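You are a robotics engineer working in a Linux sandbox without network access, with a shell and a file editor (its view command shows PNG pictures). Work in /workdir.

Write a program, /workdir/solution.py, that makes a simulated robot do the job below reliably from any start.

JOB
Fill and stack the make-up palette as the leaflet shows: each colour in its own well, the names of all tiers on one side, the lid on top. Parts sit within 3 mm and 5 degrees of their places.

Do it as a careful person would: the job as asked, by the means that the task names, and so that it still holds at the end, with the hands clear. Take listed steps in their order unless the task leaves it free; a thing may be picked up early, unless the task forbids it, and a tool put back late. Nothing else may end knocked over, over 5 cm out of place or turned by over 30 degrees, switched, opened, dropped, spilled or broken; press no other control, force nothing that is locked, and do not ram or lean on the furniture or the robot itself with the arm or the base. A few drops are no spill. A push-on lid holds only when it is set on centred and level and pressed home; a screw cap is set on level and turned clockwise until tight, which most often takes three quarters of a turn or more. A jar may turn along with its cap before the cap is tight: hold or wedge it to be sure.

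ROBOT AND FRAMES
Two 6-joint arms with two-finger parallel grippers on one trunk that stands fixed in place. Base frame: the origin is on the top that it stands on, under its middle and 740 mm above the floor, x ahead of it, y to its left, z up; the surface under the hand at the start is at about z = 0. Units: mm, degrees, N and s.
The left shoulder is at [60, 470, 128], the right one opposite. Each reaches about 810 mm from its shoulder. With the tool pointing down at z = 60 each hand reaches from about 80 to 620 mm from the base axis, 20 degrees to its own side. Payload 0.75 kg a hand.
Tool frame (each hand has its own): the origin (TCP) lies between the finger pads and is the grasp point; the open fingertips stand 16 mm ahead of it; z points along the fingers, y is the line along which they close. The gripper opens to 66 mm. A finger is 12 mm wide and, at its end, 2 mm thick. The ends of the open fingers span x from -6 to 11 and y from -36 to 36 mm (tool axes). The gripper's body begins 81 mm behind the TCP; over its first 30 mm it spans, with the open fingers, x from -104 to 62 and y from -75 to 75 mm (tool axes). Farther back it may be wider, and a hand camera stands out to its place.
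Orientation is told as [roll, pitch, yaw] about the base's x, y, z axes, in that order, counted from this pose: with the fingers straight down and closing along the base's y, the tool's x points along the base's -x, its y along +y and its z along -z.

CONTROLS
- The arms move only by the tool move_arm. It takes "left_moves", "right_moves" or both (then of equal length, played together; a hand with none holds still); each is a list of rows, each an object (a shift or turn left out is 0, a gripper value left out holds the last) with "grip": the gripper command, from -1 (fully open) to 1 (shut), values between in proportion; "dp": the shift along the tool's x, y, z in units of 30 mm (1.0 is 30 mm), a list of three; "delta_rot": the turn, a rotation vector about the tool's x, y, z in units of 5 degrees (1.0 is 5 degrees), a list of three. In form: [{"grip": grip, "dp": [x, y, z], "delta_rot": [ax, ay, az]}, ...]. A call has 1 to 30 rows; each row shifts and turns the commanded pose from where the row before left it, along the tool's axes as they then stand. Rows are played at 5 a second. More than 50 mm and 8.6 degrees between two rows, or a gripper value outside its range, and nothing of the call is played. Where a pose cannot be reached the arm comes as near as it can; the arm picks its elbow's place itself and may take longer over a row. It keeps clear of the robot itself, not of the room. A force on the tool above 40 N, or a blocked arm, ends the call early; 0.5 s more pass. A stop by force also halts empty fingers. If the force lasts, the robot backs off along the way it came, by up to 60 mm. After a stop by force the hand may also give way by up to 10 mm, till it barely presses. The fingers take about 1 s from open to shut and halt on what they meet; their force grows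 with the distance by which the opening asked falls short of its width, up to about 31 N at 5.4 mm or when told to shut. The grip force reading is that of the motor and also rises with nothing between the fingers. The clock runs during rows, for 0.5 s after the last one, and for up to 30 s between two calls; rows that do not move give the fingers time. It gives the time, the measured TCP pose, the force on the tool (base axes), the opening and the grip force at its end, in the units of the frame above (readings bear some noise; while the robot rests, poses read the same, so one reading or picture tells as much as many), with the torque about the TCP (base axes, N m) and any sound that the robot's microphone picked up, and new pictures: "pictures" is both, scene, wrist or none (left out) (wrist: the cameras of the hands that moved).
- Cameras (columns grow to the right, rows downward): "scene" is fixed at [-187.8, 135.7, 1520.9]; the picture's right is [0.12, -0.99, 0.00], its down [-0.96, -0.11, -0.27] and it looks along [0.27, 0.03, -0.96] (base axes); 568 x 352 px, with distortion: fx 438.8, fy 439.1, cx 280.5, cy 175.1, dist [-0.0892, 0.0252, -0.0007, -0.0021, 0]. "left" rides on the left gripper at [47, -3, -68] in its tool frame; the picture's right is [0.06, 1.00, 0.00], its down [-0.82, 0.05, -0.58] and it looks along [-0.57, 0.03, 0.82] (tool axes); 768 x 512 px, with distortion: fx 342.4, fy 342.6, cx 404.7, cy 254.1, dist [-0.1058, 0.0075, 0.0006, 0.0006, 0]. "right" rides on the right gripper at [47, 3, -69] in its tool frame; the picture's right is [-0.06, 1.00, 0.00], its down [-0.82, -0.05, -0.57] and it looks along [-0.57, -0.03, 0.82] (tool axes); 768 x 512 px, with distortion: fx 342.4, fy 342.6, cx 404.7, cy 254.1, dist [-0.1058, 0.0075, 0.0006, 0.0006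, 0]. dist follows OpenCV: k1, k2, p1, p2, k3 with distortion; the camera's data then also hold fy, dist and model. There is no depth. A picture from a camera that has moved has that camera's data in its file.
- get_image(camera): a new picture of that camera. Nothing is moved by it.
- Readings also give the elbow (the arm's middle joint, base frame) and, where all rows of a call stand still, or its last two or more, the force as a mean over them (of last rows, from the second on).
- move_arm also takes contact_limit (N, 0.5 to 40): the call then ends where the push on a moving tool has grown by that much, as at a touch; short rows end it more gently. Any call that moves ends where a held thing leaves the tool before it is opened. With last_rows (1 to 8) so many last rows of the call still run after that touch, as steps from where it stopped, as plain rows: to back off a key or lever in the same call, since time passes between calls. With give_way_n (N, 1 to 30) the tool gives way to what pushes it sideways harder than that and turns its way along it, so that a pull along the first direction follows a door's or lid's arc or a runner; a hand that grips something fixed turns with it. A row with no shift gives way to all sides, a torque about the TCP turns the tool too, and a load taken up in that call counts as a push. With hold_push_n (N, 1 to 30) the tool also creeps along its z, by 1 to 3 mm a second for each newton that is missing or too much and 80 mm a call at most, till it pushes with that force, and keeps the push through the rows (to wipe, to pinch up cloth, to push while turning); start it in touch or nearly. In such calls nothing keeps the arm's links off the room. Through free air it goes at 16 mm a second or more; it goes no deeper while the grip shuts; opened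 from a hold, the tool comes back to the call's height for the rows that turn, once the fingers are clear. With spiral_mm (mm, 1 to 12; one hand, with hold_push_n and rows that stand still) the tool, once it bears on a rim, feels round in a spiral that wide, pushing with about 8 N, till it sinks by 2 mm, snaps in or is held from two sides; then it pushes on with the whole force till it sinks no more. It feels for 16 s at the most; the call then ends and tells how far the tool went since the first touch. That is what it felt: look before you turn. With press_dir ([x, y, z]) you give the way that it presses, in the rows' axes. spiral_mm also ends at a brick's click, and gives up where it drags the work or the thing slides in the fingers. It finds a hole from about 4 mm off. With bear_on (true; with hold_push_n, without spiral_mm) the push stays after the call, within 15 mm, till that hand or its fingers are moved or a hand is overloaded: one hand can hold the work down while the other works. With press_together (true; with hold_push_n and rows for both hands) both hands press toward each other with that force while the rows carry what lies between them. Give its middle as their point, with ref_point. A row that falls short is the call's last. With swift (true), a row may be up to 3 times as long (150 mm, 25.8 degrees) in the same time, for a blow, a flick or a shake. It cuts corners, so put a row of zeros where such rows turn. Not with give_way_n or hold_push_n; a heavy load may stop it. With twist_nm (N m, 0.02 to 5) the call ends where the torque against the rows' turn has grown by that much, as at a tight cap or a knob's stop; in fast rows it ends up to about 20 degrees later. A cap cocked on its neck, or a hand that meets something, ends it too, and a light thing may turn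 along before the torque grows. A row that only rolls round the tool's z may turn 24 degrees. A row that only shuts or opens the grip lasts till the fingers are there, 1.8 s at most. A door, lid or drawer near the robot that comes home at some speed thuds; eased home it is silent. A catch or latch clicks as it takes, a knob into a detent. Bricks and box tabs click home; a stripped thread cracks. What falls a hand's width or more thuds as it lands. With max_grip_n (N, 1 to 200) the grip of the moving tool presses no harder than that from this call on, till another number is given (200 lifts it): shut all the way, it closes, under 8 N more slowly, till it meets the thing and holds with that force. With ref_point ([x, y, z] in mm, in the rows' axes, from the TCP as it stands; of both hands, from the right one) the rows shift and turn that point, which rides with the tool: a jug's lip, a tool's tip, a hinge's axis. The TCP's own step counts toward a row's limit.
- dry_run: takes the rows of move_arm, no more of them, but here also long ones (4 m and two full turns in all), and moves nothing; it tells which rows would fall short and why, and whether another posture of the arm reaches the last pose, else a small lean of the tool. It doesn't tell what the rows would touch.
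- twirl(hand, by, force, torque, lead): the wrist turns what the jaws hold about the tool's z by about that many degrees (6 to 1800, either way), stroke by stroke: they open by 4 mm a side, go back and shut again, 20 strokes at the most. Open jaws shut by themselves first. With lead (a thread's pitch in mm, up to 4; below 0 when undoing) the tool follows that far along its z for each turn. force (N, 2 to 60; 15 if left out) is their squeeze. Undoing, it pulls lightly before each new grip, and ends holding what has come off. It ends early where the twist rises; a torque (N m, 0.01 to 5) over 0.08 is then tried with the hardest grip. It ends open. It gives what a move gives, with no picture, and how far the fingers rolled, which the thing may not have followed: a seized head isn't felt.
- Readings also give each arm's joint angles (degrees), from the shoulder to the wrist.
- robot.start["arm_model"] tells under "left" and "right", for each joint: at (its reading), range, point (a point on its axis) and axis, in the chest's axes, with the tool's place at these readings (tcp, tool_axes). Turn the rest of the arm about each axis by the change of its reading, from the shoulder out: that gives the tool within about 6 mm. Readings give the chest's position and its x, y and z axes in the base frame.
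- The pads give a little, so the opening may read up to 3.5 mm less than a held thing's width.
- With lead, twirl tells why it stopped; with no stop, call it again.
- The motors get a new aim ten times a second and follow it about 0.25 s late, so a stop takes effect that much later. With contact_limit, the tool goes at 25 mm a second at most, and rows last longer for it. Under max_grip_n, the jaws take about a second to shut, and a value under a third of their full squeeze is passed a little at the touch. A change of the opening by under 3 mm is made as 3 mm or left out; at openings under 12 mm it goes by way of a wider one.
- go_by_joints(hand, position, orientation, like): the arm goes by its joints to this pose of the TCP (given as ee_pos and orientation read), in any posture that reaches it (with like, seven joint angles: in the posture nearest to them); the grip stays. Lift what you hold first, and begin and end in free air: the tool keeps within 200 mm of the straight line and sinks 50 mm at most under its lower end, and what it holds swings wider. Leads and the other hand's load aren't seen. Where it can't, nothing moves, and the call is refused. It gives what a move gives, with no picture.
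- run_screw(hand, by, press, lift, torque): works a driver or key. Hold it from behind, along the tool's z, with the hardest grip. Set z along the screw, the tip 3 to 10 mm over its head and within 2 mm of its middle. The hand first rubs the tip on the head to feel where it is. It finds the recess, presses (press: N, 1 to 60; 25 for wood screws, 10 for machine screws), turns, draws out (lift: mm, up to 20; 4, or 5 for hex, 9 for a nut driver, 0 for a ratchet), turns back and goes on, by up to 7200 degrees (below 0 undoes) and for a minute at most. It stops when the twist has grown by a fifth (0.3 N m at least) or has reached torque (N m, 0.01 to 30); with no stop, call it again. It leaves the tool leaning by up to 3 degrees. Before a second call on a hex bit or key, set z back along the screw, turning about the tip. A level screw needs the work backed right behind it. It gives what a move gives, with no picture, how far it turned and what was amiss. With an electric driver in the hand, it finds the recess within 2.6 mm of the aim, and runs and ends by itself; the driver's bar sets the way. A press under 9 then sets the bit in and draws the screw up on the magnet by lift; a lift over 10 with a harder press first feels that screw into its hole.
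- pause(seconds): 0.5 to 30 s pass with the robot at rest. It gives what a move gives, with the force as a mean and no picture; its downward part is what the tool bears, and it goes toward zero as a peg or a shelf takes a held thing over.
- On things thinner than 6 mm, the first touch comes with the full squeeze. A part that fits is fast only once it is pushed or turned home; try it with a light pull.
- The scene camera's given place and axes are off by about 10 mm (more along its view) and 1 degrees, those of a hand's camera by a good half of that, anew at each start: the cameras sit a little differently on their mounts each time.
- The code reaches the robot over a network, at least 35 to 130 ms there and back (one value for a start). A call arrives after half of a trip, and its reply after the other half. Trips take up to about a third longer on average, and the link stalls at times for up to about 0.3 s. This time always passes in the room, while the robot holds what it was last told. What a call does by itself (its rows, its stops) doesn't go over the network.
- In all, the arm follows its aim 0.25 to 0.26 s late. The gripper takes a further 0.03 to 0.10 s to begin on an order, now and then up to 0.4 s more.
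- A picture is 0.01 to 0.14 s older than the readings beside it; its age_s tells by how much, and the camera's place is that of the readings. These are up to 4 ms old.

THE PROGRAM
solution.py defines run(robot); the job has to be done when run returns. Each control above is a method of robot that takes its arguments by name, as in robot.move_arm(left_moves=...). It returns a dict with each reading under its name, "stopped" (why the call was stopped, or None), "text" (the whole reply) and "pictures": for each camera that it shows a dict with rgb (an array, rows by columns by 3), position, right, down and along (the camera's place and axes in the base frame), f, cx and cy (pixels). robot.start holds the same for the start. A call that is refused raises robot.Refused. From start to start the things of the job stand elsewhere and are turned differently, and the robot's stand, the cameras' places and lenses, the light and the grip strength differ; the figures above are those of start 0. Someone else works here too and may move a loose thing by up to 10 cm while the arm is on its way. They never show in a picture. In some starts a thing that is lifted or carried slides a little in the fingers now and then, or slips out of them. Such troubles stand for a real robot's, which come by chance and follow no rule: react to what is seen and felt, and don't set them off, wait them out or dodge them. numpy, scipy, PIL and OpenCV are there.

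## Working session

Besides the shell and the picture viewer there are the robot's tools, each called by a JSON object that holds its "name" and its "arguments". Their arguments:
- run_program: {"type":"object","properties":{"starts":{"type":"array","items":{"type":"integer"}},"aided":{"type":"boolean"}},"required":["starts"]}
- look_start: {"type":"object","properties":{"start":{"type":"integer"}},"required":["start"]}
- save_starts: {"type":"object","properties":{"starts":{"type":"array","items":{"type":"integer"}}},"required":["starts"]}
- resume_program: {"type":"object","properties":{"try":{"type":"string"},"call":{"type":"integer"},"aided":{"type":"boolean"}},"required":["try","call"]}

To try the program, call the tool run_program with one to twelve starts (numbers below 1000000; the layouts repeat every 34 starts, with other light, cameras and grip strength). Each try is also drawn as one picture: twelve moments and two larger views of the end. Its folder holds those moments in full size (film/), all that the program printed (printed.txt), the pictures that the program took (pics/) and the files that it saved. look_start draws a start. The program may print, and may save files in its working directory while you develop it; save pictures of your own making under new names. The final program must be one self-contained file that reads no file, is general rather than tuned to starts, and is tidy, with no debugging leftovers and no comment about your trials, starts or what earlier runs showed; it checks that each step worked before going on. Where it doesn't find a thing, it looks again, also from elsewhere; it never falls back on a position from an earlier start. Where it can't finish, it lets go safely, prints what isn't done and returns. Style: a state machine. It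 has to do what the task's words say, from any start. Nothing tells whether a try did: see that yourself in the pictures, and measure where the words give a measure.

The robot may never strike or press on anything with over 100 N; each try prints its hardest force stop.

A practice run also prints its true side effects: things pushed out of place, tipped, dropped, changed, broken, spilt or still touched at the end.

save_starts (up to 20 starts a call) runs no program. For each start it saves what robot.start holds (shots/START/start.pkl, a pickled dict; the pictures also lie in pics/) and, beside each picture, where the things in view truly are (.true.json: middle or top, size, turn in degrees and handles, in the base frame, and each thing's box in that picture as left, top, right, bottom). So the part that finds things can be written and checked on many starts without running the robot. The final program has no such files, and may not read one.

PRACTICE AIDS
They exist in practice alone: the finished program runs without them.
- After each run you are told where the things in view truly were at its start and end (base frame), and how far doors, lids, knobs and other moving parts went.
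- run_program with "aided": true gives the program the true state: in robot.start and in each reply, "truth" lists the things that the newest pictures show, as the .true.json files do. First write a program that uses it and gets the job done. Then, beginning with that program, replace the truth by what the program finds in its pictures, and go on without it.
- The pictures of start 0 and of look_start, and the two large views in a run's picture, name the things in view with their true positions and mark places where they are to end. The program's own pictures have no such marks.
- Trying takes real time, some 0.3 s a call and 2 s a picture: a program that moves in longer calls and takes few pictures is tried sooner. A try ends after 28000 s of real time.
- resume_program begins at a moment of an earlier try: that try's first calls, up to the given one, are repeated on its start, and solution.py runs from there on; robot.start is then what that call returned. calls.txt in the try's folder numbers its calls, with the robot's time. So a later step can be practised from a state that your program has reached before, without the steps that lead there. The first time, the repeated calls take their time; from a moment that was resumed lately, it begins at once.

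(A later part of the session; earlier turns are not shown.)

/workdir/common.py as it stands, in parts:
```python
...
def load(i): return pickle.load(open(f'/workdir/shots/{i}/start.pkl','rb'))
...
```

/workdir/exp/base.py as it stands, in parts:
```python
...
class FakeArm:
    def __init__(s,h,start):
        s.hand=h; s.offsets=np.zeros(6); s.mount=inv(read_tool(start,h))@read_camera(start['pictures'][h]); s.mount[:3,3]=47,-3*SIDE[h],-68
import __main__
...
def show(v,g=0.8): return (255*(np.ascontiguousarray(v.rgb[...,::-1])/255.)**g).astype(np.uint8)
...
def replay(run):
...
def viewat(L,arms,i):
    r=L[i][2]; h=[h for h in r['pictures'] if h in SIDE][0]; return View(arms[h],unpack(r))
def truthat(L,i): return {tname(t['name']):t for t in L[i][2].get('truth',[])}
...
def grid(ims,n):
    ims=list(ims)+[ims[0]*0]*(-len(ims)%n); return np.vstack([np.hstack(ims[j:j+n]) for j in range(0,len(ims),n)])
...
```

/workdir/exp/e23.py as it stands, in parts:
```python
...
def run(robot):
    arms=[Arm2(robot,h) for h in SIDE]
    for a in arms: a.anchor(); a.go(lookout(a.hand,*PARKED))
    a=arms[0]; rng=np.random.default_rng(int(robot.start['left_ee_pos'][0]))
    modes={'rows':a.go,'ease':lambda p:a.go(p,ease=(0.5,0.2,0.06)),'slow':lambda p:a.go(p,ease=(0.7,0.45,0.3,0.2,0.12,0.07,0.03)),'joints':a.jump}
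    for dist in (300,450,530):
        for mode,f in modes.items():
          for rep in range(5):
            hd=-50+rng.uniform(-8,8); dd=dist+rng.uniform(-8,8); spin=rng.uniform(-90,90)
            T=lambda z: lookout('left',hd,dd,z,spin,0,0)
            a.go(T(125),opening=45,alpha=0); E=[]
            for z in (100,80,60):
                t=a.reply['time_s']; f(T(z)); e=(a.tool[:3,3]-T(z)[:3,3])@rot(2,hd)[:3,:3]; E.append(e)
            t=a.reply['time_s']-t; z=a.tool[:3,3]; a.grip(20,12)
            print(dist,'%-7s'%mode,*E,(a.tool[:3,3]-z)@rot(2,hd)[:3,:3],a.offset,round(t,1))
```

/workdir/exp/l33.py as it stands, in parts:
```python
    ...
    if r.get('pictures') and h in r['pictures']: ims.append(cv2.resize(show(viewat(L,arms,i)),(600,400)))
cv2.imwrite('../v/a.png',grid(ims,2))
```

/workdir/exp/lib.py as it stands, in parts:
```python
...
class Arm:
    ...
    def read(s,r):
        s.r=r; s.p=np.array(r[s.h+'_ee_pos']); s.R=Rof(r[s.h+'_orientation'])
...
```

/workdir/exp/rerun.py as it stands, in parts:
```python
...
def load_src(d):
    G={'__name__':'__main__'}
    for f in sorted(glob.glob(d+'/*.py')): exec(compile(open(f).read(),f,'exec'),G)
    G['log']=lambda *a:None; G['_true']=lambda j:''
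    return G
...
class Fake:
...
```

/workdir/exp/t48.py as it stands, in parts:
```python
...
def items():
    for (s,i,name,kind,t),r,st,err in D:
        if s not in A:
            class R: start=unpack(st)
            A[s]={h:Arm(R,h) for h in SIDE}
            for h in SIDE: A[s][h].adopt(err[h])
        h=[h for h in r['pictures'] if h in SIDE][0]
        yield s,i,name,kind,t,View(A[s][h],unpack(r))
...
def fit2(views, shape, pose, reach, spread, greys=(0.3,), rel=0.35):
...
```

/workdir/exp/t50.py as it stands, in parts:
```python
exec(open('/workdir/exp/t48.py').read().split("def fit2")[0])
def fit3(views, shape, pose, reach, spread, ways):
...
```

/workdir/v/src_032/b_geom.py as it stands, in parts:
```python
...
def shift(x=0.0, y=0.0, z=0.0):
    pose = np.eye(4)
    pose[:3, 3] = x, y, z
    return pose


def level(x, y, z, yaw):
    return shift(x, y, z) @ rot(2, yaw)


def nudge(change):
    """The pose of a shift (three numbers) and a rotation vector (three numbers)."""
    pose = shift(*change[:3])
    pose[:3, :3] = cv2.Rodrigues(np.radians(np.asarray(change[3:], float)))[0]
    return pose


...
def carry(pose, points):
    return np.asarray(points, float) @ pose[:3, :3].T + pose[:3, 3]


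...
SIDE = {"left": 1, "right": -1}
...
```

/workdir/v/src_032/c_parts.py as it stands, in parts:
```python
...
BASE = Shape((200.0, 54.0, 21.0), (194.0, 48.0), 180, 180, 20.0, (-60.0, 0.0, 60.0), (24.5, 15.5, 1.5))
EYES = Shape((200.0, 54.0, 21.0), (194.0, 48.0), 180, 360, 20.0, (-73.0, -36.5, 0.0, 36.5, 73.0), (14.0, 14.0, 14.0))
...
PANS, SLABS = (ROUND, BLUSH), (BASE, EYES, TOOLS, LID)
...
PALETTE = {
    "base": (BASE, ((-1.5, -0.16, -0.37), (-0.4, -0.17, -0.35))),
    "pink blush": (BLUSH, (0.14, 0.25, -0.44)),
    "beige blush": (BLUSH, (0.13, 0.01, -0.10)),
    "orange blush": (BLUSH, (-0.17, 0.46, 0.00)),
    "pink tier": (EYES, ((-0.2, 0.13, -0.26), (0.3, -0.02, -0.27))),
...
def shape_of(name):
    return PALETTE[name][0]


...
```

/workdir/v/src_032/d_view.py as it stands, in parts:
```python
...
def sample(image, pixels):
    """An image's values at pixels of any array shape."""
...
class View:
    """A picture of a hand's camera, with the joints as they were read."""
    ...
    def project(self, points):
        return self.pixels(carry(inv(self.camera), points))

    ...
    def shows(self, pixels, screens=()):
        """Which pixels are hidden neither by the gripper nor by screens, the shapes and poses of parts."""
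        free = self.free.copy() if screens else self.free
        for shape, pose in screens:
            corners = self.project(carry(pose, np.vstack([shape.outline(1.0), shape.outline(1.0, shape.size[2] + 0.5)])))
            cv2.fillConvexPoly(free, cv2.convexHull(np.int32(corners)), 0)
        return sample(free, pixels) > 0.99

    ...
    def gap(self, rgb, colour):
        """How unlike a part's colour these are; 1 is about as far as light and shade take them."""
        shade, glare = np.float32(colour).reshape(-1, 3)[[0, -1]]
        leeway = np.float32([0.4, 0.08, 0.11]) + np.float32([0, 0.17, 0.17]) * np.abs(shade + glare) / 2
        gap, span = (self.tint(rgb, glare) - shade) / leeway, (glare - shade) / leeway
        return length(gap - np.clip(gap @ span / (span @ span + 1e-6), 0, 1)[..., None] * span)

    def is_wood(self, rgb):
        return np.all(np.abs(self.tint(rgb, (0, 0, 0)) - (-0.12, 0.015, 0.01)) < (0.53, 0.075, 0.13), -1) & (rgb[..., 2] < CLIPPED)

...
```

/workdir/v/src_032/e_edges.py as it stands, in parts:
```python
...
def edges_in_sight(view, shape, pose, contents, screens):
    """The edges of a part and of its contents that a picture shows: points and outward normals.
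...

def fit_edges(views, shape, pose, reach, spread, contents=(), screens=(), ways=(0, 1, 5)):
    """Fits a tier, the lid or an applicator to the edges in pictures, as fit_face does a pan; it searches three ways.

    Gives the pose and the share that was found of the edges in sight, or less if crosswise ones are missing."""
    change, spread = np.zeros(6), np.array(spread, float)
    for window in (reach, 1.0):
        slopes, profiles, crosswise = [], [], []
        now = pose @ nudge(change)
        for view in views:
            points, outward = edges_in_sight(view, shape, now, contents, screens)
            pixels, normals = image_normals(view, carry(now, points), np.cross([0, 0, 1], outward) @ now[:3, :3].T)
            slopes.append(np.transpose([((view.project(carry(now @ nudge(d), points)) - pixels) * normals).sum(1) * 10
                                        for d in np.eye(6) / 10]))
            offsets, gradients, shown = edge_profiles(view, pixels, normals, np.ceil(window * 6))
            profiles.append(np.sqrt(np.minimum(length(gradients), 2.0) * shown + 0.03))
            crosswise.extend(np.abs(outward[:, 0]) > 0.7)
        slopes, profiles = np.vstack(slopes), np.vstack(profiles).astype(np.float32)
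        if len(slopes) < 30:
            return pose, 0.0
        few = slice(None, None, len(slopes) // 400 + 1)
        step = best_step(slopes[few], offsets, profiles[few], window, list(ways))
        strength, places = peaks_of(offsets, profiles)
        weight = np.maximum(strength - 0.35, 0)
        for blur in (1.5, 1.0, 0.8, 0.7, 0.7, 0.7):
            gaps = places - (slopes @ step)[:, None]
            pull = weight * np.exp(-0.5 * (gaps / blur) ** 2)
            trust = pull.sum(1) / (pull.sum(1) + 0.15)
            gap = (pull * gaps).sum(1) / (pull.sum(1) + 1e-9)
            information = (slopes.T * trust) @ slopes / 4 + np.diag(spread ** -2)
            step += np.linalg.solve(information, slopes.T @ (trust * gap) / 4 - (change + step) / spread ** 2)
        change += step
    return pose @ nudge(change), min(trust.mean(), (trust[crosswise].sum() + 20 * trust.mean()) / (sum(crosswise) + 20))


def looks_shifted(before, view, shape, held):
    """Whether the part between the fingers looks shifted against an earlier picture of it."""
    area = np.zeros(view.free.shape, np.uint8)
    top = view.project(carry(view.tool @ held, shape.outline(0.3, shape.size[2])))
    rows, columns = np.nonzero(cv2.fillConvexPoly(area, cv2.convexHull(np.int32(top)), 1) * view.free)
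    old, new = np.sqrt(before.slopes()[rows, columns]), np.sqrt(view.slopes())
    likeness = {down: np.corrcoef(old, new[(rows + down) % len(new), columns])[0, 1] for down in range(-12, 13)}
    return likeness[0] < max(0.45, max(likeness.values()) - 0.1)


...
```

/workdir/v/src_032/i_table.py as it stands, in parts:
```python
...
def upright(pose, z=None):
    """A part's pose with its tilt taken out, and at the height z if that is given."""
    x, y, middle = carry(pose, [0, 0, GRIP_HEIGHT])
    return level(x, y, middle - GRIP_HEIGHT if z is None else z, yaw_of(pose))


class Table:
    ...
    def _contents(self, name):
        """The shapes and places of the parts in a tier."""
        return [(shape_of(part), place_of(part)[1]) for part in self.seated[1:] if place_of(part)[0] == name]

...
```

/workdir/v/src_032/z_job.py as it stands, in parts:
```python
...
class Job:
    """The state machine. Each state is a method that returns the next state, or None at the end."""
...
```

```bash
cd /workdir; python3 exp/sumry.py 032 | cut -c1-150; sed -n 3,90p runs/032_start102/out.txt | cut -c1-190
```

```text
032_start102 calls 212 relays 0
   ~pink blush@49 held [ 0.08 -0.03 -2.33] [ 0.07 -0.56  0.  ] slid 2.6 q 0.75 opening 29.4
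   ALIGN@49 pink blush: align ended early (stopped in row 4 (left hand): the held thing left the tool; the commanded pose 
   RECOVER@53 pink blush: the pink blush is not where it was
   !pink blush@74 check [ 0.83  1.13 -2.41] tilt 3.6 high -0.8 q 1.0 TRUE [27.  1.  5.] yaw 179 tilt 0
   ALIGN@81 beige blush: the base is not where it was
   LOWER@100 beige blush: it does not go down
   ALIGN@107 beige blush: it does not sit well in the fingers
   ~beige blush@125 held [-1.14 -0.02 -1.04] [0.01 7.69 0.21] slid 4.5 q 0.75 opening 29.4
   LOWER@125 beige blush: it does not go down
   ALIGN@133 beige blush: it does not sit well in the fingers
   !beige blush@163 check [ 4.01 -0.08 -0.  ] tilt 5.4 high 2.4 q 0.22 TRUE [8.  2.1 5. ] yaw -178 tilt 15
   !beige blush@163 check [ 2.02 -0.62  0.02] tilt 6.8 high 2.5 q 0.42 TRUE [8.  2.1 5. ] yaw -178 tilt 15
   !beige blush@163 check [2.24 4.57 0.07] tilt 8.1 high 3.4 q 0.31 TRUE [8.  2.1 5. ] yaw -178 tilt 15
   CHECK@163 beige blush: it does not sit in its place
   GRASP@169 beige blush: the fingers did not get it
   APPROACH@175 beige blush: the beige blush is not where it was
   !beige blush@197 check [-0.78 -1.26  2.35] tilt 24.4 high 13.2 q 0.89 TRUE [ 2. -1.  0.] yaw -179 tilt 23
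   !beige blush@197 check [-4.4  -3.6   1.23] tilt 21.4 high 10.4 q 0.94 TRUE [ 2. -1.  0.] yaw -179 tilt 23
   !beige blush@197 check [ 2.25 -2.38  2.27] tilt 20.6 high 11.1 q 1.0 TRUE [ 2. -1.  0.] yaw -179 tilt 23
   CHECK@197 beige blush: it does not sit in its place
   ALIGN@209 beige blush: align ended early (stopped in row 5 (left hand): the held thing left the tool; the commanded pose
   RECOVER@210 beige blush: the beige blush is not where it was
   FINISH@212 Not in place: beige blush, orange blush, pink tier, cream pan, yellow pan, orange pan, red pan, brown pan, tea
032_start104 calls 394 relays 0
   LOWER@48 pink blush: it does not go down
   LOWER@156 orange pan: it does not go down
   INSPECT@176 red pan: the fingers are not at the right height
   LOWER@184 red pan: it does not go down
   LOWER@207 brown pan: it does not go down
   READ_NAME@319 white tier: the white tier is not where it was
   LOWER@346 first applicator: it does not go down
   FINISH@394 The palette is filled and closed.
032_start106 calls 383 relays 2
   APPROACH@118 yellow pan: the yellow pan is not where it was
   ~teal tier@191 held [-0.13 -0.01 -5.93] [ 0.04 -0.1  -0.07] slid 6.1 q 0.67 opening 53.5
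   INSPECT@281 white tier: the fingers are not at the right height
   LOWER@346 lid: it does not go down
   LOWER@353 lid: it does not go down
   FINISH@383 The palette is filled and closed.
032_start117 calls 365 relays 1
   FINISH@365 The palette is filled and closed.
032_start118 calls 412 relays 1
   GRASP@60 beige blush: the beige blush is not where it was
   LOWER@86 orange blush: it does not go down
   LOWER@241 silver pan: it does not go down
   LOWER@247 silver pan: it does not go down
   INSPECT@268 green pan: the fingers are not at the right height
   LOWER@275 green pan: it does not go down
   LOWER@361 first applicator: it does not go down
   !second applicator@388 check [0.05 0.04 0.15] tilt 0.3 high 0.3 q 0.79 TRUE [-93.1  -0.2   0. ] yaw -180 tilt 0
   LIFT@394 lid: lift ended early (stopped in row 6 (right hand): the held thing left the tool; the commanded pose is now 
   RECOVER@395 lid: the lid is not where it was
   ~lid@404 held [ 1.01  0.04 -4.3 ] [-0.01  0.49 -0.02] slid 5.3 q 0.86 opening 53.5
   FINISH@412 The palette is filled and closed.
032_start120 calls 413 relays 2
   ~orange blush@82 held [-0.15 -0.01 -2.61] [-0.04  0.88  0.05] slid 3.0 q 0.81 opening 29.3
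   ~orange blush@83 STOPPED 85 stopped in row 6 (left hand): the held thing left the tool;
   LOWER@83 orange blush: lower ended early (stopped in row 6 (left hand): the held thing left the tool; the commanded pos
   RECOVER@85 orange blush: the orange blush is not where it was
   LOWER@214 brown pan: it does not go down
   ~teal tier@236 held [ 0.1   0.03 -6.4 ] [ 0.02  0.07 -0.2 ] slid 6.5 q 0.71 opening 53.6
   LOWER@265 green pan: it does not go down
   FINISH@413 The palette is filled and closed.
at grasp 115 xy [0.53 1.1  2.04] z [-1.53 -0.75  0.12  1.08  1.79]
gripped 115 xy [0.49 1.29 3.51] z [-4.91 -0.92  0.2   1.3   1.99]
down 153 xy [0.59 1.81 6.4 ] z [-0.72 -0.03  0.97  3.61  9.91]
stages [  0 111  27  11   4] slid [3.75 6.22 6.42]
  found base [327.76 146.56  -0.82] 89.2
  found pink tier [ 90.35 262.55  -0.75] 85.1
  found teal tier [467.06 580.75  -0.23] 6.9
  found white tier [197.73 -92.57  -0.76] 130.0
  found first applicator [233.08 108.14   0.07] 137.8
  found second applicator [ 579.78 -207.22   -0.52] 11.4
  found lid [ 357.13 -263.      0.27] 76.6
  missing set() front 558.0
CHOOSE base [call 38]
READ_NAME base [call 38]
  sight base [326.29 146.07  -1.05] 89.2 moved [-0.51  1.46 -0.23] tilt 0.0 q 0.69 True
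  lettering {0: np.float32(0.012052992)}
  sight base [328.39 146.3   -0.72] 89.4 moved [ 0.26 -2.1   0.33] tilt 0.0 q 0.67 True
  lettering {0: np.float32(0.012052992), 180: np.float32(0.2134566)}
CHOOSE base [call 43]
PREPARE pink blush [call 44]
  plan left turn 0 0 lean (0, 0) cost 0.0 spot False
APPROACH pink blush [call 44]
  sight pink blush [422.92  53.57  -0.2 ] 85.4 moved [ 0.13 -0.01 -0.2 ] tilt 0.0 q 1.0 True
GRASP pink blush [call 45]
  sight pink blush [422.72  53.51   0.09] 85.4 moved [-0.08  0.2   0.29] tilt 0.0 q 1.0 True
  at grasp [ 1.23 -0.12 -0.44]
  gripped 29.4 [-0.39  0.04  0.95] [ 0.02 -0.02 -0.01] q 0.78 tips 4.3
INSPECT pink blush [call 48]
LIFT pink blush [call 48]
ALIGN pink blush [call 49]
  stands [ 4.8  5.3  5.3  6.4  6.5  1.6  3.6  3.6  4.3  4.3  4.4  4.4  4.4  5.3  5.2  6.4  9.2  8.9 15.6 14.5]
  held [ 0.08 -0.03 -2.33] [ 0.07 -0.56  0.  ] slid 2.6 q 0.75 opening 29.4
  sight base [323.99 148.26  -0.1 ] -91.2 moved [-1.91 -4.42  0.62] tilt 0.0 q 0.31 False
  sight base [323.71 147.45  -0.46] -91.2 moved [-1.09 -4.7   0.26] tilt 0.0 q 0.41 False
  STOPPED 53 stopped in row 4 (left hand): the held thing left the tool; the commanded pose is now the measured one
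pink blush: align ended early (stopped in row 4 (left hand): the held thing left the tool; the commanded pose is now the measured one)
RECOVER pink blush [call 53]
  opening 0.0
pink blush: the pink blush is not where it was
CHOOSE pink blush [call 55]
SEARCH pink blush [call 55]
  found pink blush [326.23 206.41  20.28] 90.3
CHOOSE pink blush [call 56]
PREPARE pink blush [call 57]
  plan left turn 180 0 lean (0, 0) cost 0.0 spot False
APPROACH pink blush [call 57]
  sight pink blush [325.81 206.07  21.94] -89.9 moved [ 0.35 -0.42  1.66] tilt 0.7 q 0.94 True
GRASP pink blush [call 59]
  sight pink blush [326.   206.5   20.97] -89.9 moved [-0.44  0.2  -0.96] tilt 0.4 q 1.0 True
  at grasp [-0.2   1.06  0.07]
  gripped 29.4 [ 1.08 -0.02  0.11] [0.25 0.05 0.09] q 0.72 tips 5.1
INSPECT pink blush [call 62]
LIFT pink blush [call 62]
ALIGN pink blush [call 63]
  stands [6.5 5.1 5.2 5.7 5.9 3.5 4.9 5.  4.9 5.1 4.4 4.4 4.5 4.9 5.2 8.8 6.1 6.2 7.2 7.3]
  sight base [323.86 150.7   -0.02] -91.2 moved [-4.35 -4.58  0.71] tilt 0.0 q 0.58 True
LOWER pink blush [call 64]
  at 11 miss 2.15 [ 0.22  2.06 12.67]
  at 10 miss 1.81 [-0.08  1.67 10.54]
  at 9 miss 0.6 [ 0.48 -0.25 10.29]
  down [ 0.45 -0.58  3.42] tips 5.1 F [-0.9, 0.0, 11.0]
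  down [ 0.83 -1.1   1.56] tips 5.1 F [-1.4, 0.2, 11.4]
  down [ 1.12 -1.51  0.16] tips 5.1 F [-2.1, 1.7, 18.8]
  swing 0.7 [-0.67  0.01  4.91] [-0.04  0.82 -0.09] q 0.72 (0.0, 0.0) TRUE [27.  1.  5.] yaw 179 tilt 0
RELEASE pink blush [call 72]
CHECK pink blush [call 74]
  sight base [323.92 152.69  -0.31] -91.1 moved [-1.99  0.02 -0.3 ] tilt 0.0 q 0.43 False
  check [ 0.83  1.13 -2.41] tilt 3.6 high -0.8 q 1.0 TRUE [27.  1.  5.] yaw 179 tilt 0
CHOOSE pink blush [call 75]
PREPARE beige blush [call 76]
  plan left turn 180 -180 lean (0, 0) cost 0.0 spot False
APPROACH beige blush [call 76]
  sight beige blush [364.8  483.8    0.02] 158.8 moved [ 0.19 -0.49  0.02] tilt 0.0 q 1.0 True
GRASP beige blush [call 77]
  sight beige blush [364.81 484.07   0.19] 158.8 moved [ 0.09 -0.25  0.18] tilt 0.0 q 1.0 True
  at grasp [ 0.4  -0.03 -0.08]
  gripped 29.4 [0.59 0.03 0.2 ] [ 0.33 -0.1  -0.02] q 0.72 tips 5.0
INSPECT beige blush [call 80]
LIFT beige blush [call 80]
ALIGN beige blush [call 81]
  stands [7.2 5.7 5.8 6.5 6.6 2.6 5.1 5.4 5.4 5.4 3.9 5.1 5.1 5.4 6.3 5.  5.4 5.4 6.2 6.2]
  sight base [324.04 149.67  -0.2 ] -91.2 moved [ 1.02  0.2  -0.18] tilt 0.0 q 0.37 False
  sight base [324.   149.85  -0.26] -91.1 moved [ 0.85  0.15 -0.24] tilt 0.0 q 0.36 False
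  sight base [324.15 149.29  -0.41] -91.1 moved [ 1.4   0.32 -0.4 ] tilt 0.0 q 0.4 False
beige blush: the base is not where it was
PUT_BACK beige blush [call 84]
LIFT beige blush [call 85]
LOWER beige blush [call 87]
  at 11 miss 0.34 [-0.08  0.19 13.19]
  down [ 0.34  0.09 -0.31] tips 5.0 F [0.9, 0.2, 6.6]
RELEASE beige blush [call 90]
CHOOSE beige blush [call 92]
```

View /workdir/runs/032_start102/film.png

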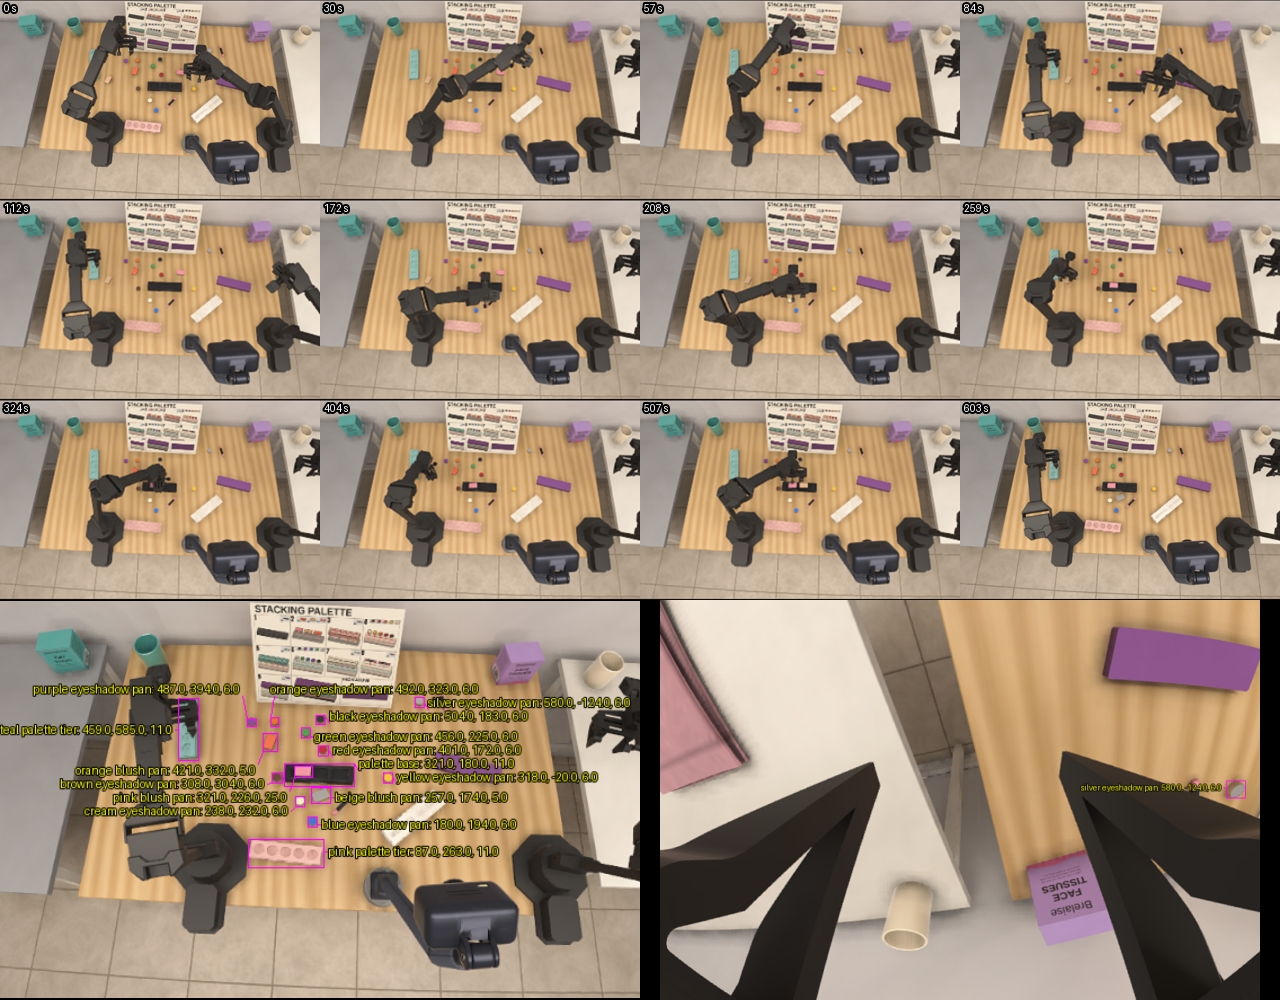

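```bash
cd /workdir/exp; cat > l102.py <<'EOF'
from base import *
run='032_start102'
L,arms=replay(run)
ims=[]
for i in (50,64,75,211):
    while not any(h in SIDE for h in (L[i][2].get('pictures') or ())): i-=1
    v=viewat(L,arms,i); im=show(v); T=truthat(L,i); print(i,{k:(t['centre'],t['tilt']) for k,t in T.items() if k in('base','beige blush')})
    pose=level(323.86,150.7,0,-91.2)
    P,N=edges_in_sight(v,BASE,pose,[],[])
    if i<200:
      for q in v.project(carry(pose,P)): cv2.circle(im,tuple(np.int32(q)),1,(0,255,0),-1)
    ims.append(cv2.resize(im,(690,460)))
print([ (k,t['centre'],t['tilt']) for i in range(209,213) for k,t in truthat(L,i).items() if k=='beige blush'], L[210][2]['left_ee_pos'])
cv2.imwrite('../v/a.png',grid(ims,2))
EOF
rm -f ../v/a.png; timeout 550 python3 l102.py | cut -c1-300 | tail -5
```

```text
48 {'base': ([322.0, 180.0, 11.0], 0), 'beige blush': ([358.0, 487.0, 5.0], 0)}
64 {'base': ([322.0, 180.0, 11.0], 0), 'beige blush': ([358.0, 487.0, 5.0], 0)}
75 {'base': ([322.0, 180.0, 11.0], 0), 'beige blush': ([358.0, 487.0, 5.0], 0)}
210 {'base': ([321.0, 180.0, 11.0], 0), 'beige blush': ([257.0, 174.0, 5.0], 180)}
[('beige blush', [321.0, 179.0, 59.0], 21), ('beige blush', [257.0, 174.0, 5.0], 180), ('beige blush', [257.0, 174.0, 5.0], 180), ('beige blush', [257.0, 174.0, 5.0], 180)] [278.0, 186.4, 73.1]
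```

View /workdir/v/a.png

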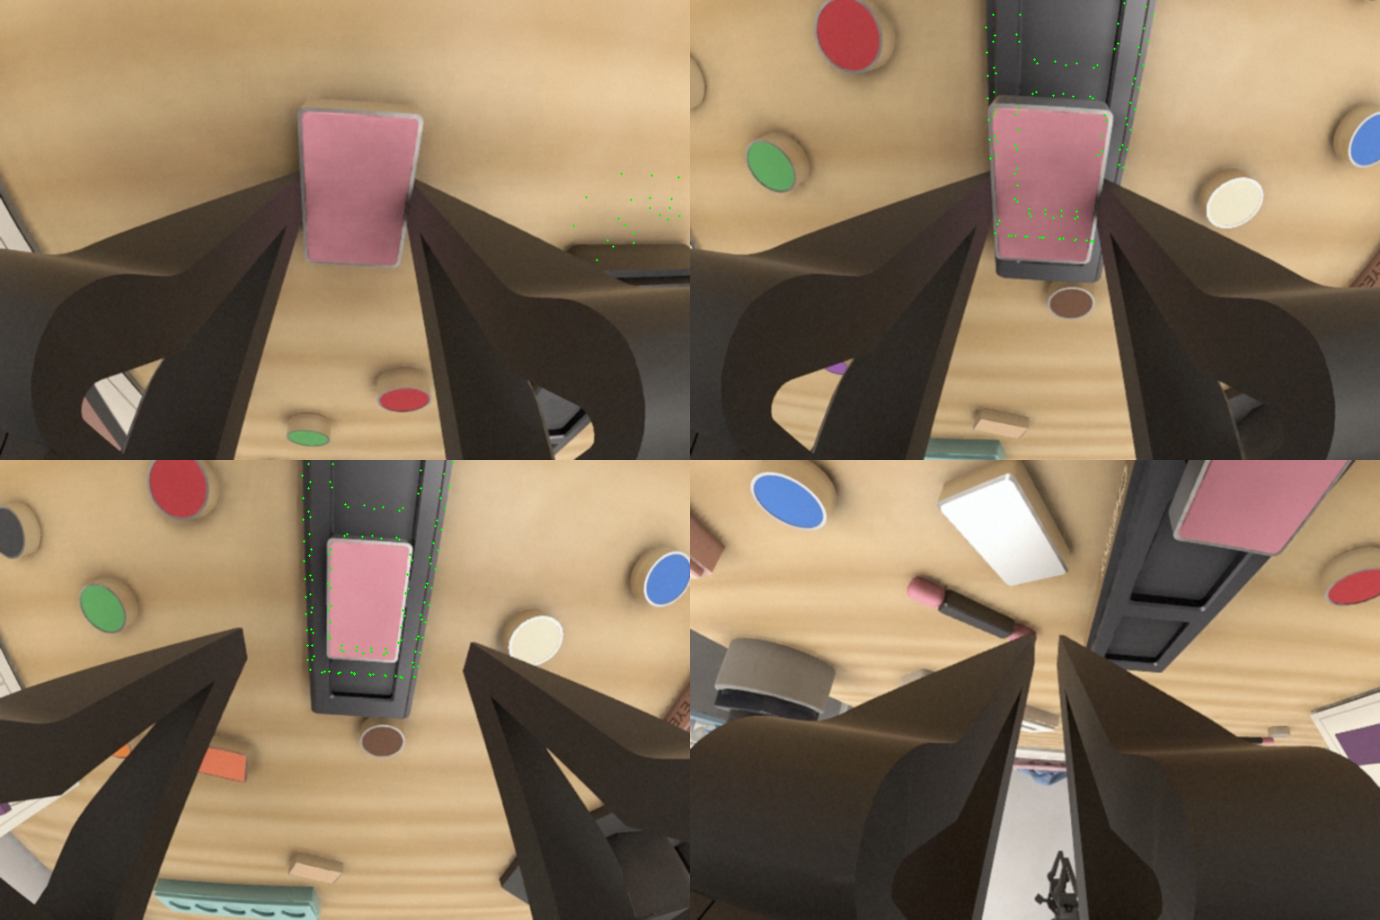

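```bash
cd /workdir; cat exp/rerun.py; cat exp/hooksight.py
```

```text
"""replays a logged run through the Job of a source dir; hooks may be set"""
import sys,glob,pickle; sys.path.insert(0,'/workdir')
import numpy as np, cv2
def load_src(d):
    G={'__name__':'__main__'}
    for f in sorted(glob.glob(d+'/*.py')): exec(compile(open(f).read(),f,'exec'),G)
    G['log']=lambda *a:None; G['_true']=lambda j:''
    return G
class Done(Exception): pass
class Fake:
    class Refused(Exception): pass
    def __init__(s,run):
        s.f=open(f'/workdir/runs/{run}/log.pk','rb'); s.n=-1; s.start=s.next()
    def next(s,name=None):
        try: n,k,r=pickle.load(s.f)
        except EOFError: raise Done()
        s.n+=1
        if name and n!=name: raise Done(f'diverged at {s.n}')
        if 'refused' in r: raise s.Refused(r['refused'])
        if r.get('pictures'): r['pictures']={c:dict(p,rgb=cv2.imdecode(p['rgb'],1)) for c,p in r['pictures'].items()}
        s.last=r; return r
    def __getattr__(s,name): return lambda **k: s.next(name)
exec(open('/workdir/exp/rerun.py').read())
import io,contextlib
src=sys.argv[1]
for run in sys.argv[2:]:
    G=load_src(src); R=Fake(run); G['REC']=R
    Table=G['Table']; rec=[]; sg=Table.sight; Job=G['Job']; ch=Job.choose; tabs=[]
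    def sight(s,views,name,screens=()):
        before=s.poses[name].copy(); ok=sg(s,views,name,screens)
        if name in s.seated: rec.append((R.n,name,before,s.poses[name].copy(),ok,list(s.seated),[([n for n in G['PALETTE'] if G['shape_of'](n) is a][0],p) for a,p in screens]))
        return ok
    def choose(s):
        if not tabs: tabs.append(1); pickle.dump(dict(s.table.__dict__),open(f'/workdir/v/table_{run}.pkl','wb')); pickle.dump({a.hand:a.errors for a in s.arms},open(f'/workdir/v/err_{run}.pkl','wb'))
        return ch(s)
    Table.sight=sight; Job.choose=choose
    with contextlib.redirect_stdout(io.StringIO()):
        try: Job(R).run()
        except Done as e: print(e,file=sys.stderr)
    pickle.dump(rec,open(f'/workdir/v/sight_{run}.pkl','wb')); print(run,R.n,len(rec))
```

```bash
cd /workdir; cat > exp/hooksight2.py <<'EOF'
exec(open('/workdir/exp/rerun.py').read())
import io,contextlib
src=sys.argv[1]
for run in sys.argv[2:]:
    G=load_src(src); R=Fake(run); G['REC']=R
    Table=G['Table']; rec=[]; sg=Table.sight; Job=G['Job']; ch=Job.choose; tabs=[]; View=G['View']; vi=View.__init__
    def init(s,arm,reply): vi(s,arm,reply); s.n=R.n
    View.__init__=init
    def sight(s,views,name,screens=()):
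        before=s.poses[name].copy(); ok=sg(s,views,name,screens)
        if G['shape_of'](name) not in G['PANS']: rec.append(dict(run=run,state=sys._getframe(1).f_code.co_name,n=[v.n for v in views],name=name,before=before,after=s.poses[name].copy(),ok=ok,seated=list(s.seated),poses=dict(s.poses),screens=[([n for n in G['PALETTE'] if G['shape_of'](n) is a][0],p) for a,p in screens]))
        return ok
    def choose(s):
        if not tabs: tabs.append(1); pickle.dump(dict(s.table.__dict__),open(f'/workdir/v/table_{run}.pkl','wb')); pickle.dump({a.hand:a.errors for a in s.arms},open(f'/workdir/v/err_{run}.pkl','wb'))
        return ch(s)
    Table.sight=sight; Job.choose=choose
    with contextlib.redirect_stdout(io.StringIO()):
        try: Job(R).run()
        except Done as e: print(e,file=sys.stderr)
    pickle.dump(rec,open(f'/workdir/v/sight2_{run}.pkl','wb')); print(run,R.n,len(rec),flush=True)
EOF
export OMP_NUM_THREADS=1 OPENBLAS_NUM_THREADS=1
(python3 exp/hooksight2.py v/src_032 032_start102 032_start104 032_start106 032_start117 032_start118 032_start120 > /tmp/h1.txt 2>&1 &
python3 exp/hooksight2.py v/src_030 030_start12 030_start27 030_start28 031_start29 031_start30 031_start32 > /tmp/h2.txt 2>&1 ; wait); cat /tmp/h1.txt /tmp/h2.txt
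```

```text
032_start102 213 19
032_start104 395 62
032_start106 384 56
032_start117 366 52
032_start118 413 61
032_start120 414 58
030_start12 420 61
030_start27 369 55
030_start28 367 51
031_start29 459 59
031_start30 549 61
031_start32 444 60
```

```bash
cd /workdir/exp; cat > ends.py <<'EOF'
from base import *
from base import _log
import inspect as _i
src=open('../src/e_edges.py').read(); i=src.index('def fit_edges'); j=src.index('def looks_shifted')
s=src[i:j].replace('def fit_edges','def fit2').replace('slopes, profiles, crosswise = [], [], []','slopes, profiles, crosswise, PP = [], [], [], []').replace('            crosswise.extend','            PP.extend(points); crosswise.extend').replace('return pose, 0.0','return pose, None')
s=s[:s.index('    return pose @ nudge(change), min')]+'    return pose@nudge(change),(trust,np.array(crosswise),np.array(PP))\n'
exec(s)
def endcol(views,name,pose,screens):
    shape,colour=PALETTE[name]; out=[]
    for side in (-1,1):
        a=shape.size[0]/2
        ins=np.array([(side*(a-x),y,shape.size[2]) for x in (5,8) for y in np.linspace(-18,18,7)])
        ous=np.array([(side*(a+x),y,z) for x in (4,7) for y in np.linspace(-18,18,7) for z in (0,16)])
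        I=[];O=[]
        for v in views:
            p=v.project(carry(pose,ins)); rgb=sample(v.rgb,p[v.shows(p,screens)]) ; I+=list(v.is_wood(rgb)&(v.gap(rgb,colour)>1.3)) if len(rgb) else []
            p=v.project(carry(pose,ous)); rgb=sample(v.rgb,p[v.shows(p,[*screens,(shape,pose)])]); O+=list((v.gap(rgb,colour)<1.3)&~v.is_wood(rgb)) if len(rgb) else []
        out+=[(len(I),np.sum(I)),(len(O),np.sum(O))]
    return np.array(out)
rng=np.random.default_rng(0); res=[]
for run in sys.argv[2:]:
    L,arms=replay(run)
    for r in pickle.load(open(f'../v/sight2_{run}.pkl','rb')):
        name=r['name']; shape=shape_of(name)
        if shape not in SLABS or not r['ok'] or (run=='032_start102' and 44<r['n'][0]<93): continue
        views=[viewat(L,arms,n) for n in r['n']]
        tb=Table.__new__(Table); tb.seated=r['seated']; tb.poses=r['poses']
        screens=[(shape_of(n),p) for n,p in r['screens']]
        pitch=60 if shape is BASE else 36.5 if shape is EYES else 94
        for d in (0,pitch,-pitch,rng.uniform(10,30)*rng.choice([-1,1]),rng.uniform(30,100)*rng.choice([-1,1])):
            pose,info=fit2(views,shape,(r['after']@shift(d) if d else upright(r['before'],r['after'][2,3])),5.0,np.array([5,5,.7,.01,.01,5]),tb._contents(name),screens)
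            res.append(dict(run=run,n=r['n'][-1],state=r['state'],name=name,d=d,info=info,col=endcol(views,name,pose,screens)))
pickle.dump(res,open(sys.argv[1],'wb')); print(len(res))
EOF
export OMP_NUM_THREADS=1 OPENBLAS_NUM_THREADS=1
(timeout 560 python3 ends.py ../v/ends1.pkl 032_start102 032_start104 032_start106 032_start117 032_start118 032_start120 > /tmp/h1.txt 2>&1 &
timeout 560 python3 ends.py ../v/ends2.pkl 030_start12 030_start27 030_start28 031_start29 031_start30 031_start32 > /tmp/h2.txt 2>&1 ; wait); tail -3 /tmp/h1.txt /tmp/h2.txt; sed -n 90,100p ../runs/032_start102/out.txt | cut -c1-150
```

```text
CHOOSE beige blush [call 92]
SEARCH base [call 92]
  found base [325.14 177.06  -0.91] 88.8
CHOOSE base [call 93]
PREPARE beige blush [call 94]
  plan left turn 180 0 lean (0, 0) cost 0.0 spot False
APPROACH beige blush [call 94]
  sight beige blush [365.59 484.24  -0.13] 158.7 moved [-0.66 -0.17 -0.45] tilt 0.0 q 1.0 True
GRASP beige blush [call 95]
  sight beige blush [365.32 484.31   0.18] 158.8 moved [0.27 0.03 0.32] tilt 0.0 q 1.0 True
  at grasp [-0.95 -0.06 -0.82]tail: option used in invalid context -- 3
```

```bash
cd /workdir/exp; cat /tmp/h1.txt /tmp/h2.txt | tail -n 8; cat > ends_b.py <<'EOF'
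import pickle,numpy as np
np.set_printoptions(precision=2,suppress=True,linewidth=200)
R=sum((pickle.load(open(f'../v/ends{k}.pkl','rb')) for k in (1,2)),[])
def f(r,pc,pe):
    if r['info'] is None: return 0
    t,c,P=r['info']; m=t.mean(); e=c&(np.abs(P[:,0])>95)
    return min(m,(t[c].sum()+pc*m)/(c.sum()+pc),(t[e].sum()+pe*m)/(e.sum()+pe))
def colbad(r): c=r['col']; return ((c[:,0]>=4)&(c[:,1]>0.6*c[:,0])).any()
for st in ('read_name','approach','grasp','align','flaw'):
    G=[r for r in R if r['state']==st and r['d']==0]; B=[r for r in R if r['state']==st and r['d']!=0]
    print(st,len(G),'crosswise n',np.percentile([r['info'][1].sum() for r in G],[0,10,50]),'ends n',np.percentile([(r['info'][1]&(np.abs(r['info'][2][:,0])>95)).sum() for r in G],[0,10,50]),'no colour info',np.mean([r['col'][:,0].max()<4 for r in G]).round(2),'col false alarm',np.mean([colbad(r) for r in G]).round(3),'col detect',np.mean([colbad(r) for r in B]).round(2))
    for pc,pe in ((20,1e9),(5,1e9),(5,5),(2,2)):
        g=np.array([f(r,pc,pe) for r in G]); b=np.array([f(r,pc,pe) for r in B]); cb=np.array([colbad(r) for r in B])
        print('   ',pc,pe,'good',np.percentile(g,[0,2,10,50]),'bad>0.5',(b>0.5).mean().round(3),'with colour',((b>0.5)&~cb).mean().round(3))
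EOF
python3 ends_b.py
```

```text
1385
1560
read_name 73 crosswise n [ 6.   7.6 90. ] ends n [0. 0. 0.] no colour info 0.67 col false alarm 0.0 col detect 0.73
    20 1000000000.0 good [0.54 0.57 0.58 0.63] bad>0.5 0.418 with colour 0.127
    5 1000000000.0 good [0.5  0.54 0.58 0.63] bad>0.5 0.39 with colour 0.103
    5 5 good [0.5  0.54 0.58 0.63] bad>0.5 0.089 with colour 0.034
    2 2 good [0.47 0.5  0.57 0.63] bad>0.5 0.062 with colour 0.027
approach 53 crosswise n [ 8.  8. 17.] ends n [4. 4. 4.] no colour info 0.0 col false alarm 0.0 col detect 0.92
    20 1000000000.0 good [0.59 0.62 0.66 0.72] bad>0.5 0.34 with colour 0.024
    5 1000000000.0 good [0.58 0.62 0.66 0.72] bad>0.5 0.255 with colour 0.024
    5 5 good [0.57 0.62 0.66 0.72] bad>0.5 0.033 with colour 0.009
    2 2 good [0.54 0.61 0.66 0.72] bad>0.5 0.019 with colour 0.009
grasp 54 crosswise n [ 8.  8. 17.] ends n [4. 4. 4.] no colour info 0.0 col false alarm 0.0 col detect 0.75
    20 1000000000.0 good [0.59 0.61 0.65 0.72] bad>0.5 0.366 with colour 0.153
    5 1000000000.0 good [0.58 0.61 0.65 0.72] bad>0.5 0.264 with colour 0.13
    5 5 good [0.58 0.61 0.65 0.72] bad>0.5 0.144 with colour 0.125
    2 2 good [0.58 0.61 0.65 0.72] bad>0.5 0.06 with colour 0.06
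align 232 crosswise n [11.  18.  37.5] ends n [ 0.  0. 11.] no colour info 0.14 col false alarm 0.0 col detect 0.51
    20 1000000000.0 good [0.58 0.6  0.63 0.7 ] bad>0.5 0.344 with colour 0.25
    5 1000000000.0 good [0.54 0.59 0.63 0.69] bad>0.5 0.294 with colour 0.221
    5 5 good [0.54 0.59 0.63 0.69] bad>0.5 0.182 with colour 0.171
    2 2 good [0.51 0.58 0.62 0.69] bad>0.5 0.141 with colour 0.133
flaw 177 crosswise n [11. 22. 51.] ends n [ 3.  4. 18.] no colour info 0.0 col false alarm 0.0 col detect 0.75
    20 1000000000.0 good [0.58 0.61 0.65 0.7 ] bad>0.5 0.311 with colour 0.121
    5 1000000000.0 good [0.54 0.6  0.64 0.7 ] bad>0.5 0.256 with colour 0.109
    5 5 good [0.54 0.59 0.64 0.7 ] bad>0.5 0.076 with colour 0.064
    2 2 good [0.52 0.58 0.64 0.7 ] bad>0.5 0.045 with colour 0.034
```

```bash
cd /workdir/exp; python3 - <<'EOF'
s=open('ends.py').read()
i=s.index('def endcol'); j=s.index('rng=np')
s=s[:i]+'''def endcol(views,name,pose,screens,contents):
    shape,colour=PALETTE[name]; out=np.zeros((2,34))
    xs=np.r_[-106,np.arange(-93,94,6),106]
    P=np.array([[(x+dx,y,z) for dx in (-1.5,1.5) for y in np.linspace(-20,20,7) for z in ((shape.size[2],)*2 if abs(x)<100 else (0,16))] for x in xs])
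    ins=(np.abs(xs)<100)[:,None]
    for v in views:
        p=v.project(carry(pose,P)); rgb=sample(v.rgb,p); own=v.gap(rgb,colour)<1.3; wood=v.is_wood(rgb)
        shown=np.where(ins,v.shows(p,[*screens,*((a,pose@b) for a,b in contents)]),v.shows(p,[*screens,(shape,pose)]))
        out+=shown.sum(1),(shown&np.where(ins,wood&~own,own&~wood)).sum(1)
    return out.T
'''+s[j:]
s=s.replace('endcol(views,name,pose,screens))','endcol(views,name,pose,screens,tb._contents(name)))')
open('ends.py','w').write(s)
s=open('ends_b.py').read().replace('>=4)','>=6)').replace("for pc,pe in ((20,1e9),(5,1e9),(5,5),(2,2))","for pc,pe in ((20,1e9),(8,1e9),(3,1e9),(8,8))")
s+='''
g=sorted((((r['col'][:,1]/(r['col'][:,0]+3)).max(),r['run'],r['n'],r['name'],r['state']) for r in R if r['d']==0),reverse=True); print(g[:8])
for r in R:
    if r['d'] and f(r,8,1e9)>0.5 and not colbad(r) and r['state'] in('align','grasp') and r['name']=='base': print(r['run'],r['n'],r['name'],r['state'],round(r['d']),round(f(r,8,1e9),2),r['info'][1].sum(),r['col'][[0,1,-2,-1]].ravel())
'''
open('ends_b.py','w').write(s)
EOF
export OMP_NUM_THREADS=1 OPENBLAS_NUM_THREADS=1
(timeout 560 python3 ends.py ../v/ends1.pkl 032_start102 032_start104 032_start106 032_start117 032_start118 032_start120 > /tmp/h1.txt 2>&1 &
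timeout 560 python3 ends.py ../v/ends2.pkl 030_start12 030_start27 030_start28 031_start29 031_start30 031_start32 > /tmp/h2.txt 2>&1 ; wait); cat /tmp/h1.txt /tmp/h2.txt | tail -n 5; python3 ends_b.py | cut -c1-600 | head -50
```

```text
1385
1560
read_name 73 crosswise n [ 6.   7.6 90. ] ends n [0. 0. 0.] no colour info 0.0 col false alarm 0.0 col detect 0.67
    20 1000000000.0 good [0.54 0.57 0.58 0.63] bad>0.5 0.418 with colour 0.171
    8 1000000000.0 good [0.51 0.56 0.58 0.63] bad>0.5 0.394 with colour 0.147
    3 1000000000.0 good [0.48 0.52 0.58 0.63] bad>0.5 0.387 with colour 0.147
    8 8 good [0.51 0.56 0.58 0.63] bad>0.5 0.099 with colour 0.024
approach 53 crosswise n [ 8.  8. 17.] ends n [4. 4. 4.] no colour info 0.0 col false alarm 0.0 col detect 0.95
    20 1000000000.0 good [0.59 0.62 0.66 0.72] bad>0.5 0.34 with colour 0.005
    8 1000000000.0 good [0.59 0.62 0.66 0.72] bad>0.5 0.269 with colour 0.005
    3 1000000000.0 good [0.58 0.61 0.66 0.72] bad>0.5 0.245 with colour 0.005
    8 8 good [0.58 0.62 0.66 0.72] bad>0.5 0.066 with colour 0.005
grasp 54 crosswise n [ 8.  8. 17.] ends n [4. 4. 4.] no colour info 0.0 col false alarm 0.0 col detect 0.77
    20 1000000000.0 good [0.59 0.61 0.65 0.72] bad>0.5 0.366 with colour 0.139
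    8 1000000000.0 good [0.59 0.61 0.65 0.72] bad>0.5 0.296 with colour 0.12
    3 1000000000.0 good [0.58 0.61 0.65 0.72] bad>0.5 0.25 with colour 0.111
    8 8 good [0.59 0.61 0.65 0.72] bad>0.5 0.19 with colour 0.12
align 232 crosswise n [11.  18.  37.5] ends n [ 0.  0. 11.] no colour info 0.0 col false alarm 0.0 col detect 0.7
    20 1000000000.0 good [0.58 0.6  0.63 0.7 ] bad>0.5 0.344 with colour 0.168
    8 1000000000.0 good [0.56 0.59 0.63 0.69] bad>0.5 0.302 with colour 0.144
    3 1000000000.0 good [0.52 0.59 0.63 0.69] bad>0.5 0.289 with colour 0.138
    8 8 good [0.56 0.59 0.63 0.69] bad>0.5 0.203 with colour 0.134
flaw 177 crosswise n [11. 22. 51.] ends n [ 3.  4. 18.] no colour info 0.0 col false alarm 0.006 col detect 0.87
    20 1000000000.0 good [0.58 0.61 0.65 0.7 ] bad>0.5 0.311 with colour 0.061
    8 1000000000.0 good [0.56 0.6  0.64 0.7 ] bad>0.5 0.267 with colour 0.052
    3 1000000000.0 good [0.53 0.6  0.64 0.7 ] bad>0.5 0.25 with colour 0.048
    8 8 good [0.56 0.59 0.64 0.7 ] bad>0.5 0.096 with colour 0.034
[(np.float64(0.6451612903225806), '032_start102', 166, 'base', 'flaw'), (np.float64(0.5217391304347826), '032_start102', 164, 'base', 'flaw'), (np.float64(0.43478260869565216), '032_start102', 165, 'base', 'flaw'), (np.float64(0.36363636363636365), '032_start102', 202, 'base', 'flaw'), (np.float64(0.36), '032_start118', 382, 'white tier', 'align'), (np.float64(0.26666666666666666), '032_start102', 198, 'base', 'flaw'), (np.float64(0.2222222222222222), '032_start102', 200, 'base', 'flaw'), (np.float64(0.2222222222222222), '031_start30', 50, 'base', 'align')]
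032_start102 100 base align 60 0.6 11 [0. 0. 0. 0. 0. 0. 0. 0.]
032_start102 100 base align 68 0.54 11 [0. 0. 0. 0. 0. 0. 0. 0.]
032_start102 187 base align 60 0.55 13 [0. 0. 6. 0. 0. 0. 0. 0.]
032_start102 187 base align 22 0.54 18 [0. 0. 0. 0. 0. 0. 0. 0.]
032_start104 69 base align -60 0.7 14 [0. 0. 0. 0. 0. 0. 0. 0.]
032_start104 83 base align 17 0.7 0 [0. 0. 0. 0. 0. 0. 4. 0.]
032_start106 63 base align -60 0.67 14 [0. 0. 0. 0. 0. 0. 0. 0.]
032_start106 63 base align -58 0.67 14 [0. 0. 0. 0. 0. 0. 0. 0.]
032_start106 80 base align 25 0.65 0 [0. 0. 0. 0. 0. 0. 6. 0.]
032_start106 97 base align -60 0.5 10 [0. 0. 0. 0. 6. 0. 0. 0.]
032_start117 66 base align -60 0.63 14 [0. 0. 0. 0. 0. 0. 0. 0.]
032_start117 66 base align -98 0.67 1 [0. 0. 0. 0. 0. 0. 0. 0.]
032_start117 80 base align 15 0.69 0 [0. 0. 0. 0. 0. 0. 7. 0.]
032_start117 105 base align -60 0.67 12 [0. 0. 0. 0. 6. 0. 3. 3.]
032_start118 70 base align 60 0.72 11 [0. 0. 0. 0. 0. 0. 0. 0.]
032_start118 70 base align 88 0.77 1 [0. 0. 0. 0. 0. 0. 0. 0.]
032_start118 119 base align -60 0.73 12 [0. 0. 0. 0. 4. 0. 1. 1.]
032_start120 137 base align -60 0.67 15 [0. 0. 0. 0. 0. 0. 0. 0.]
030_start12 65 base align -60 0.64 14 [0. 0. 0. 0. 0. 0. 0. 0.]
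030_start12 115 base align -60 0.71 15 [0. 0. 0. 0. 4. 0. 0. 0.]
030_start27 52 base align -20 0.53 2 [7. 0. 4. 4. 0. 0. 0. 0.]
030_start27 66 base align 60 0.54 11 [0. 0. 0. 0. 0. 0. 0. 0.]
030_start27 66 base align 54 0.71 8 [0. 0. 0. 0. 0. 0. 0. 0.]
030_start27 117 base align -60 0.6 17 [0. 0. 0. 0. 0. 0. 0. 0.]
```

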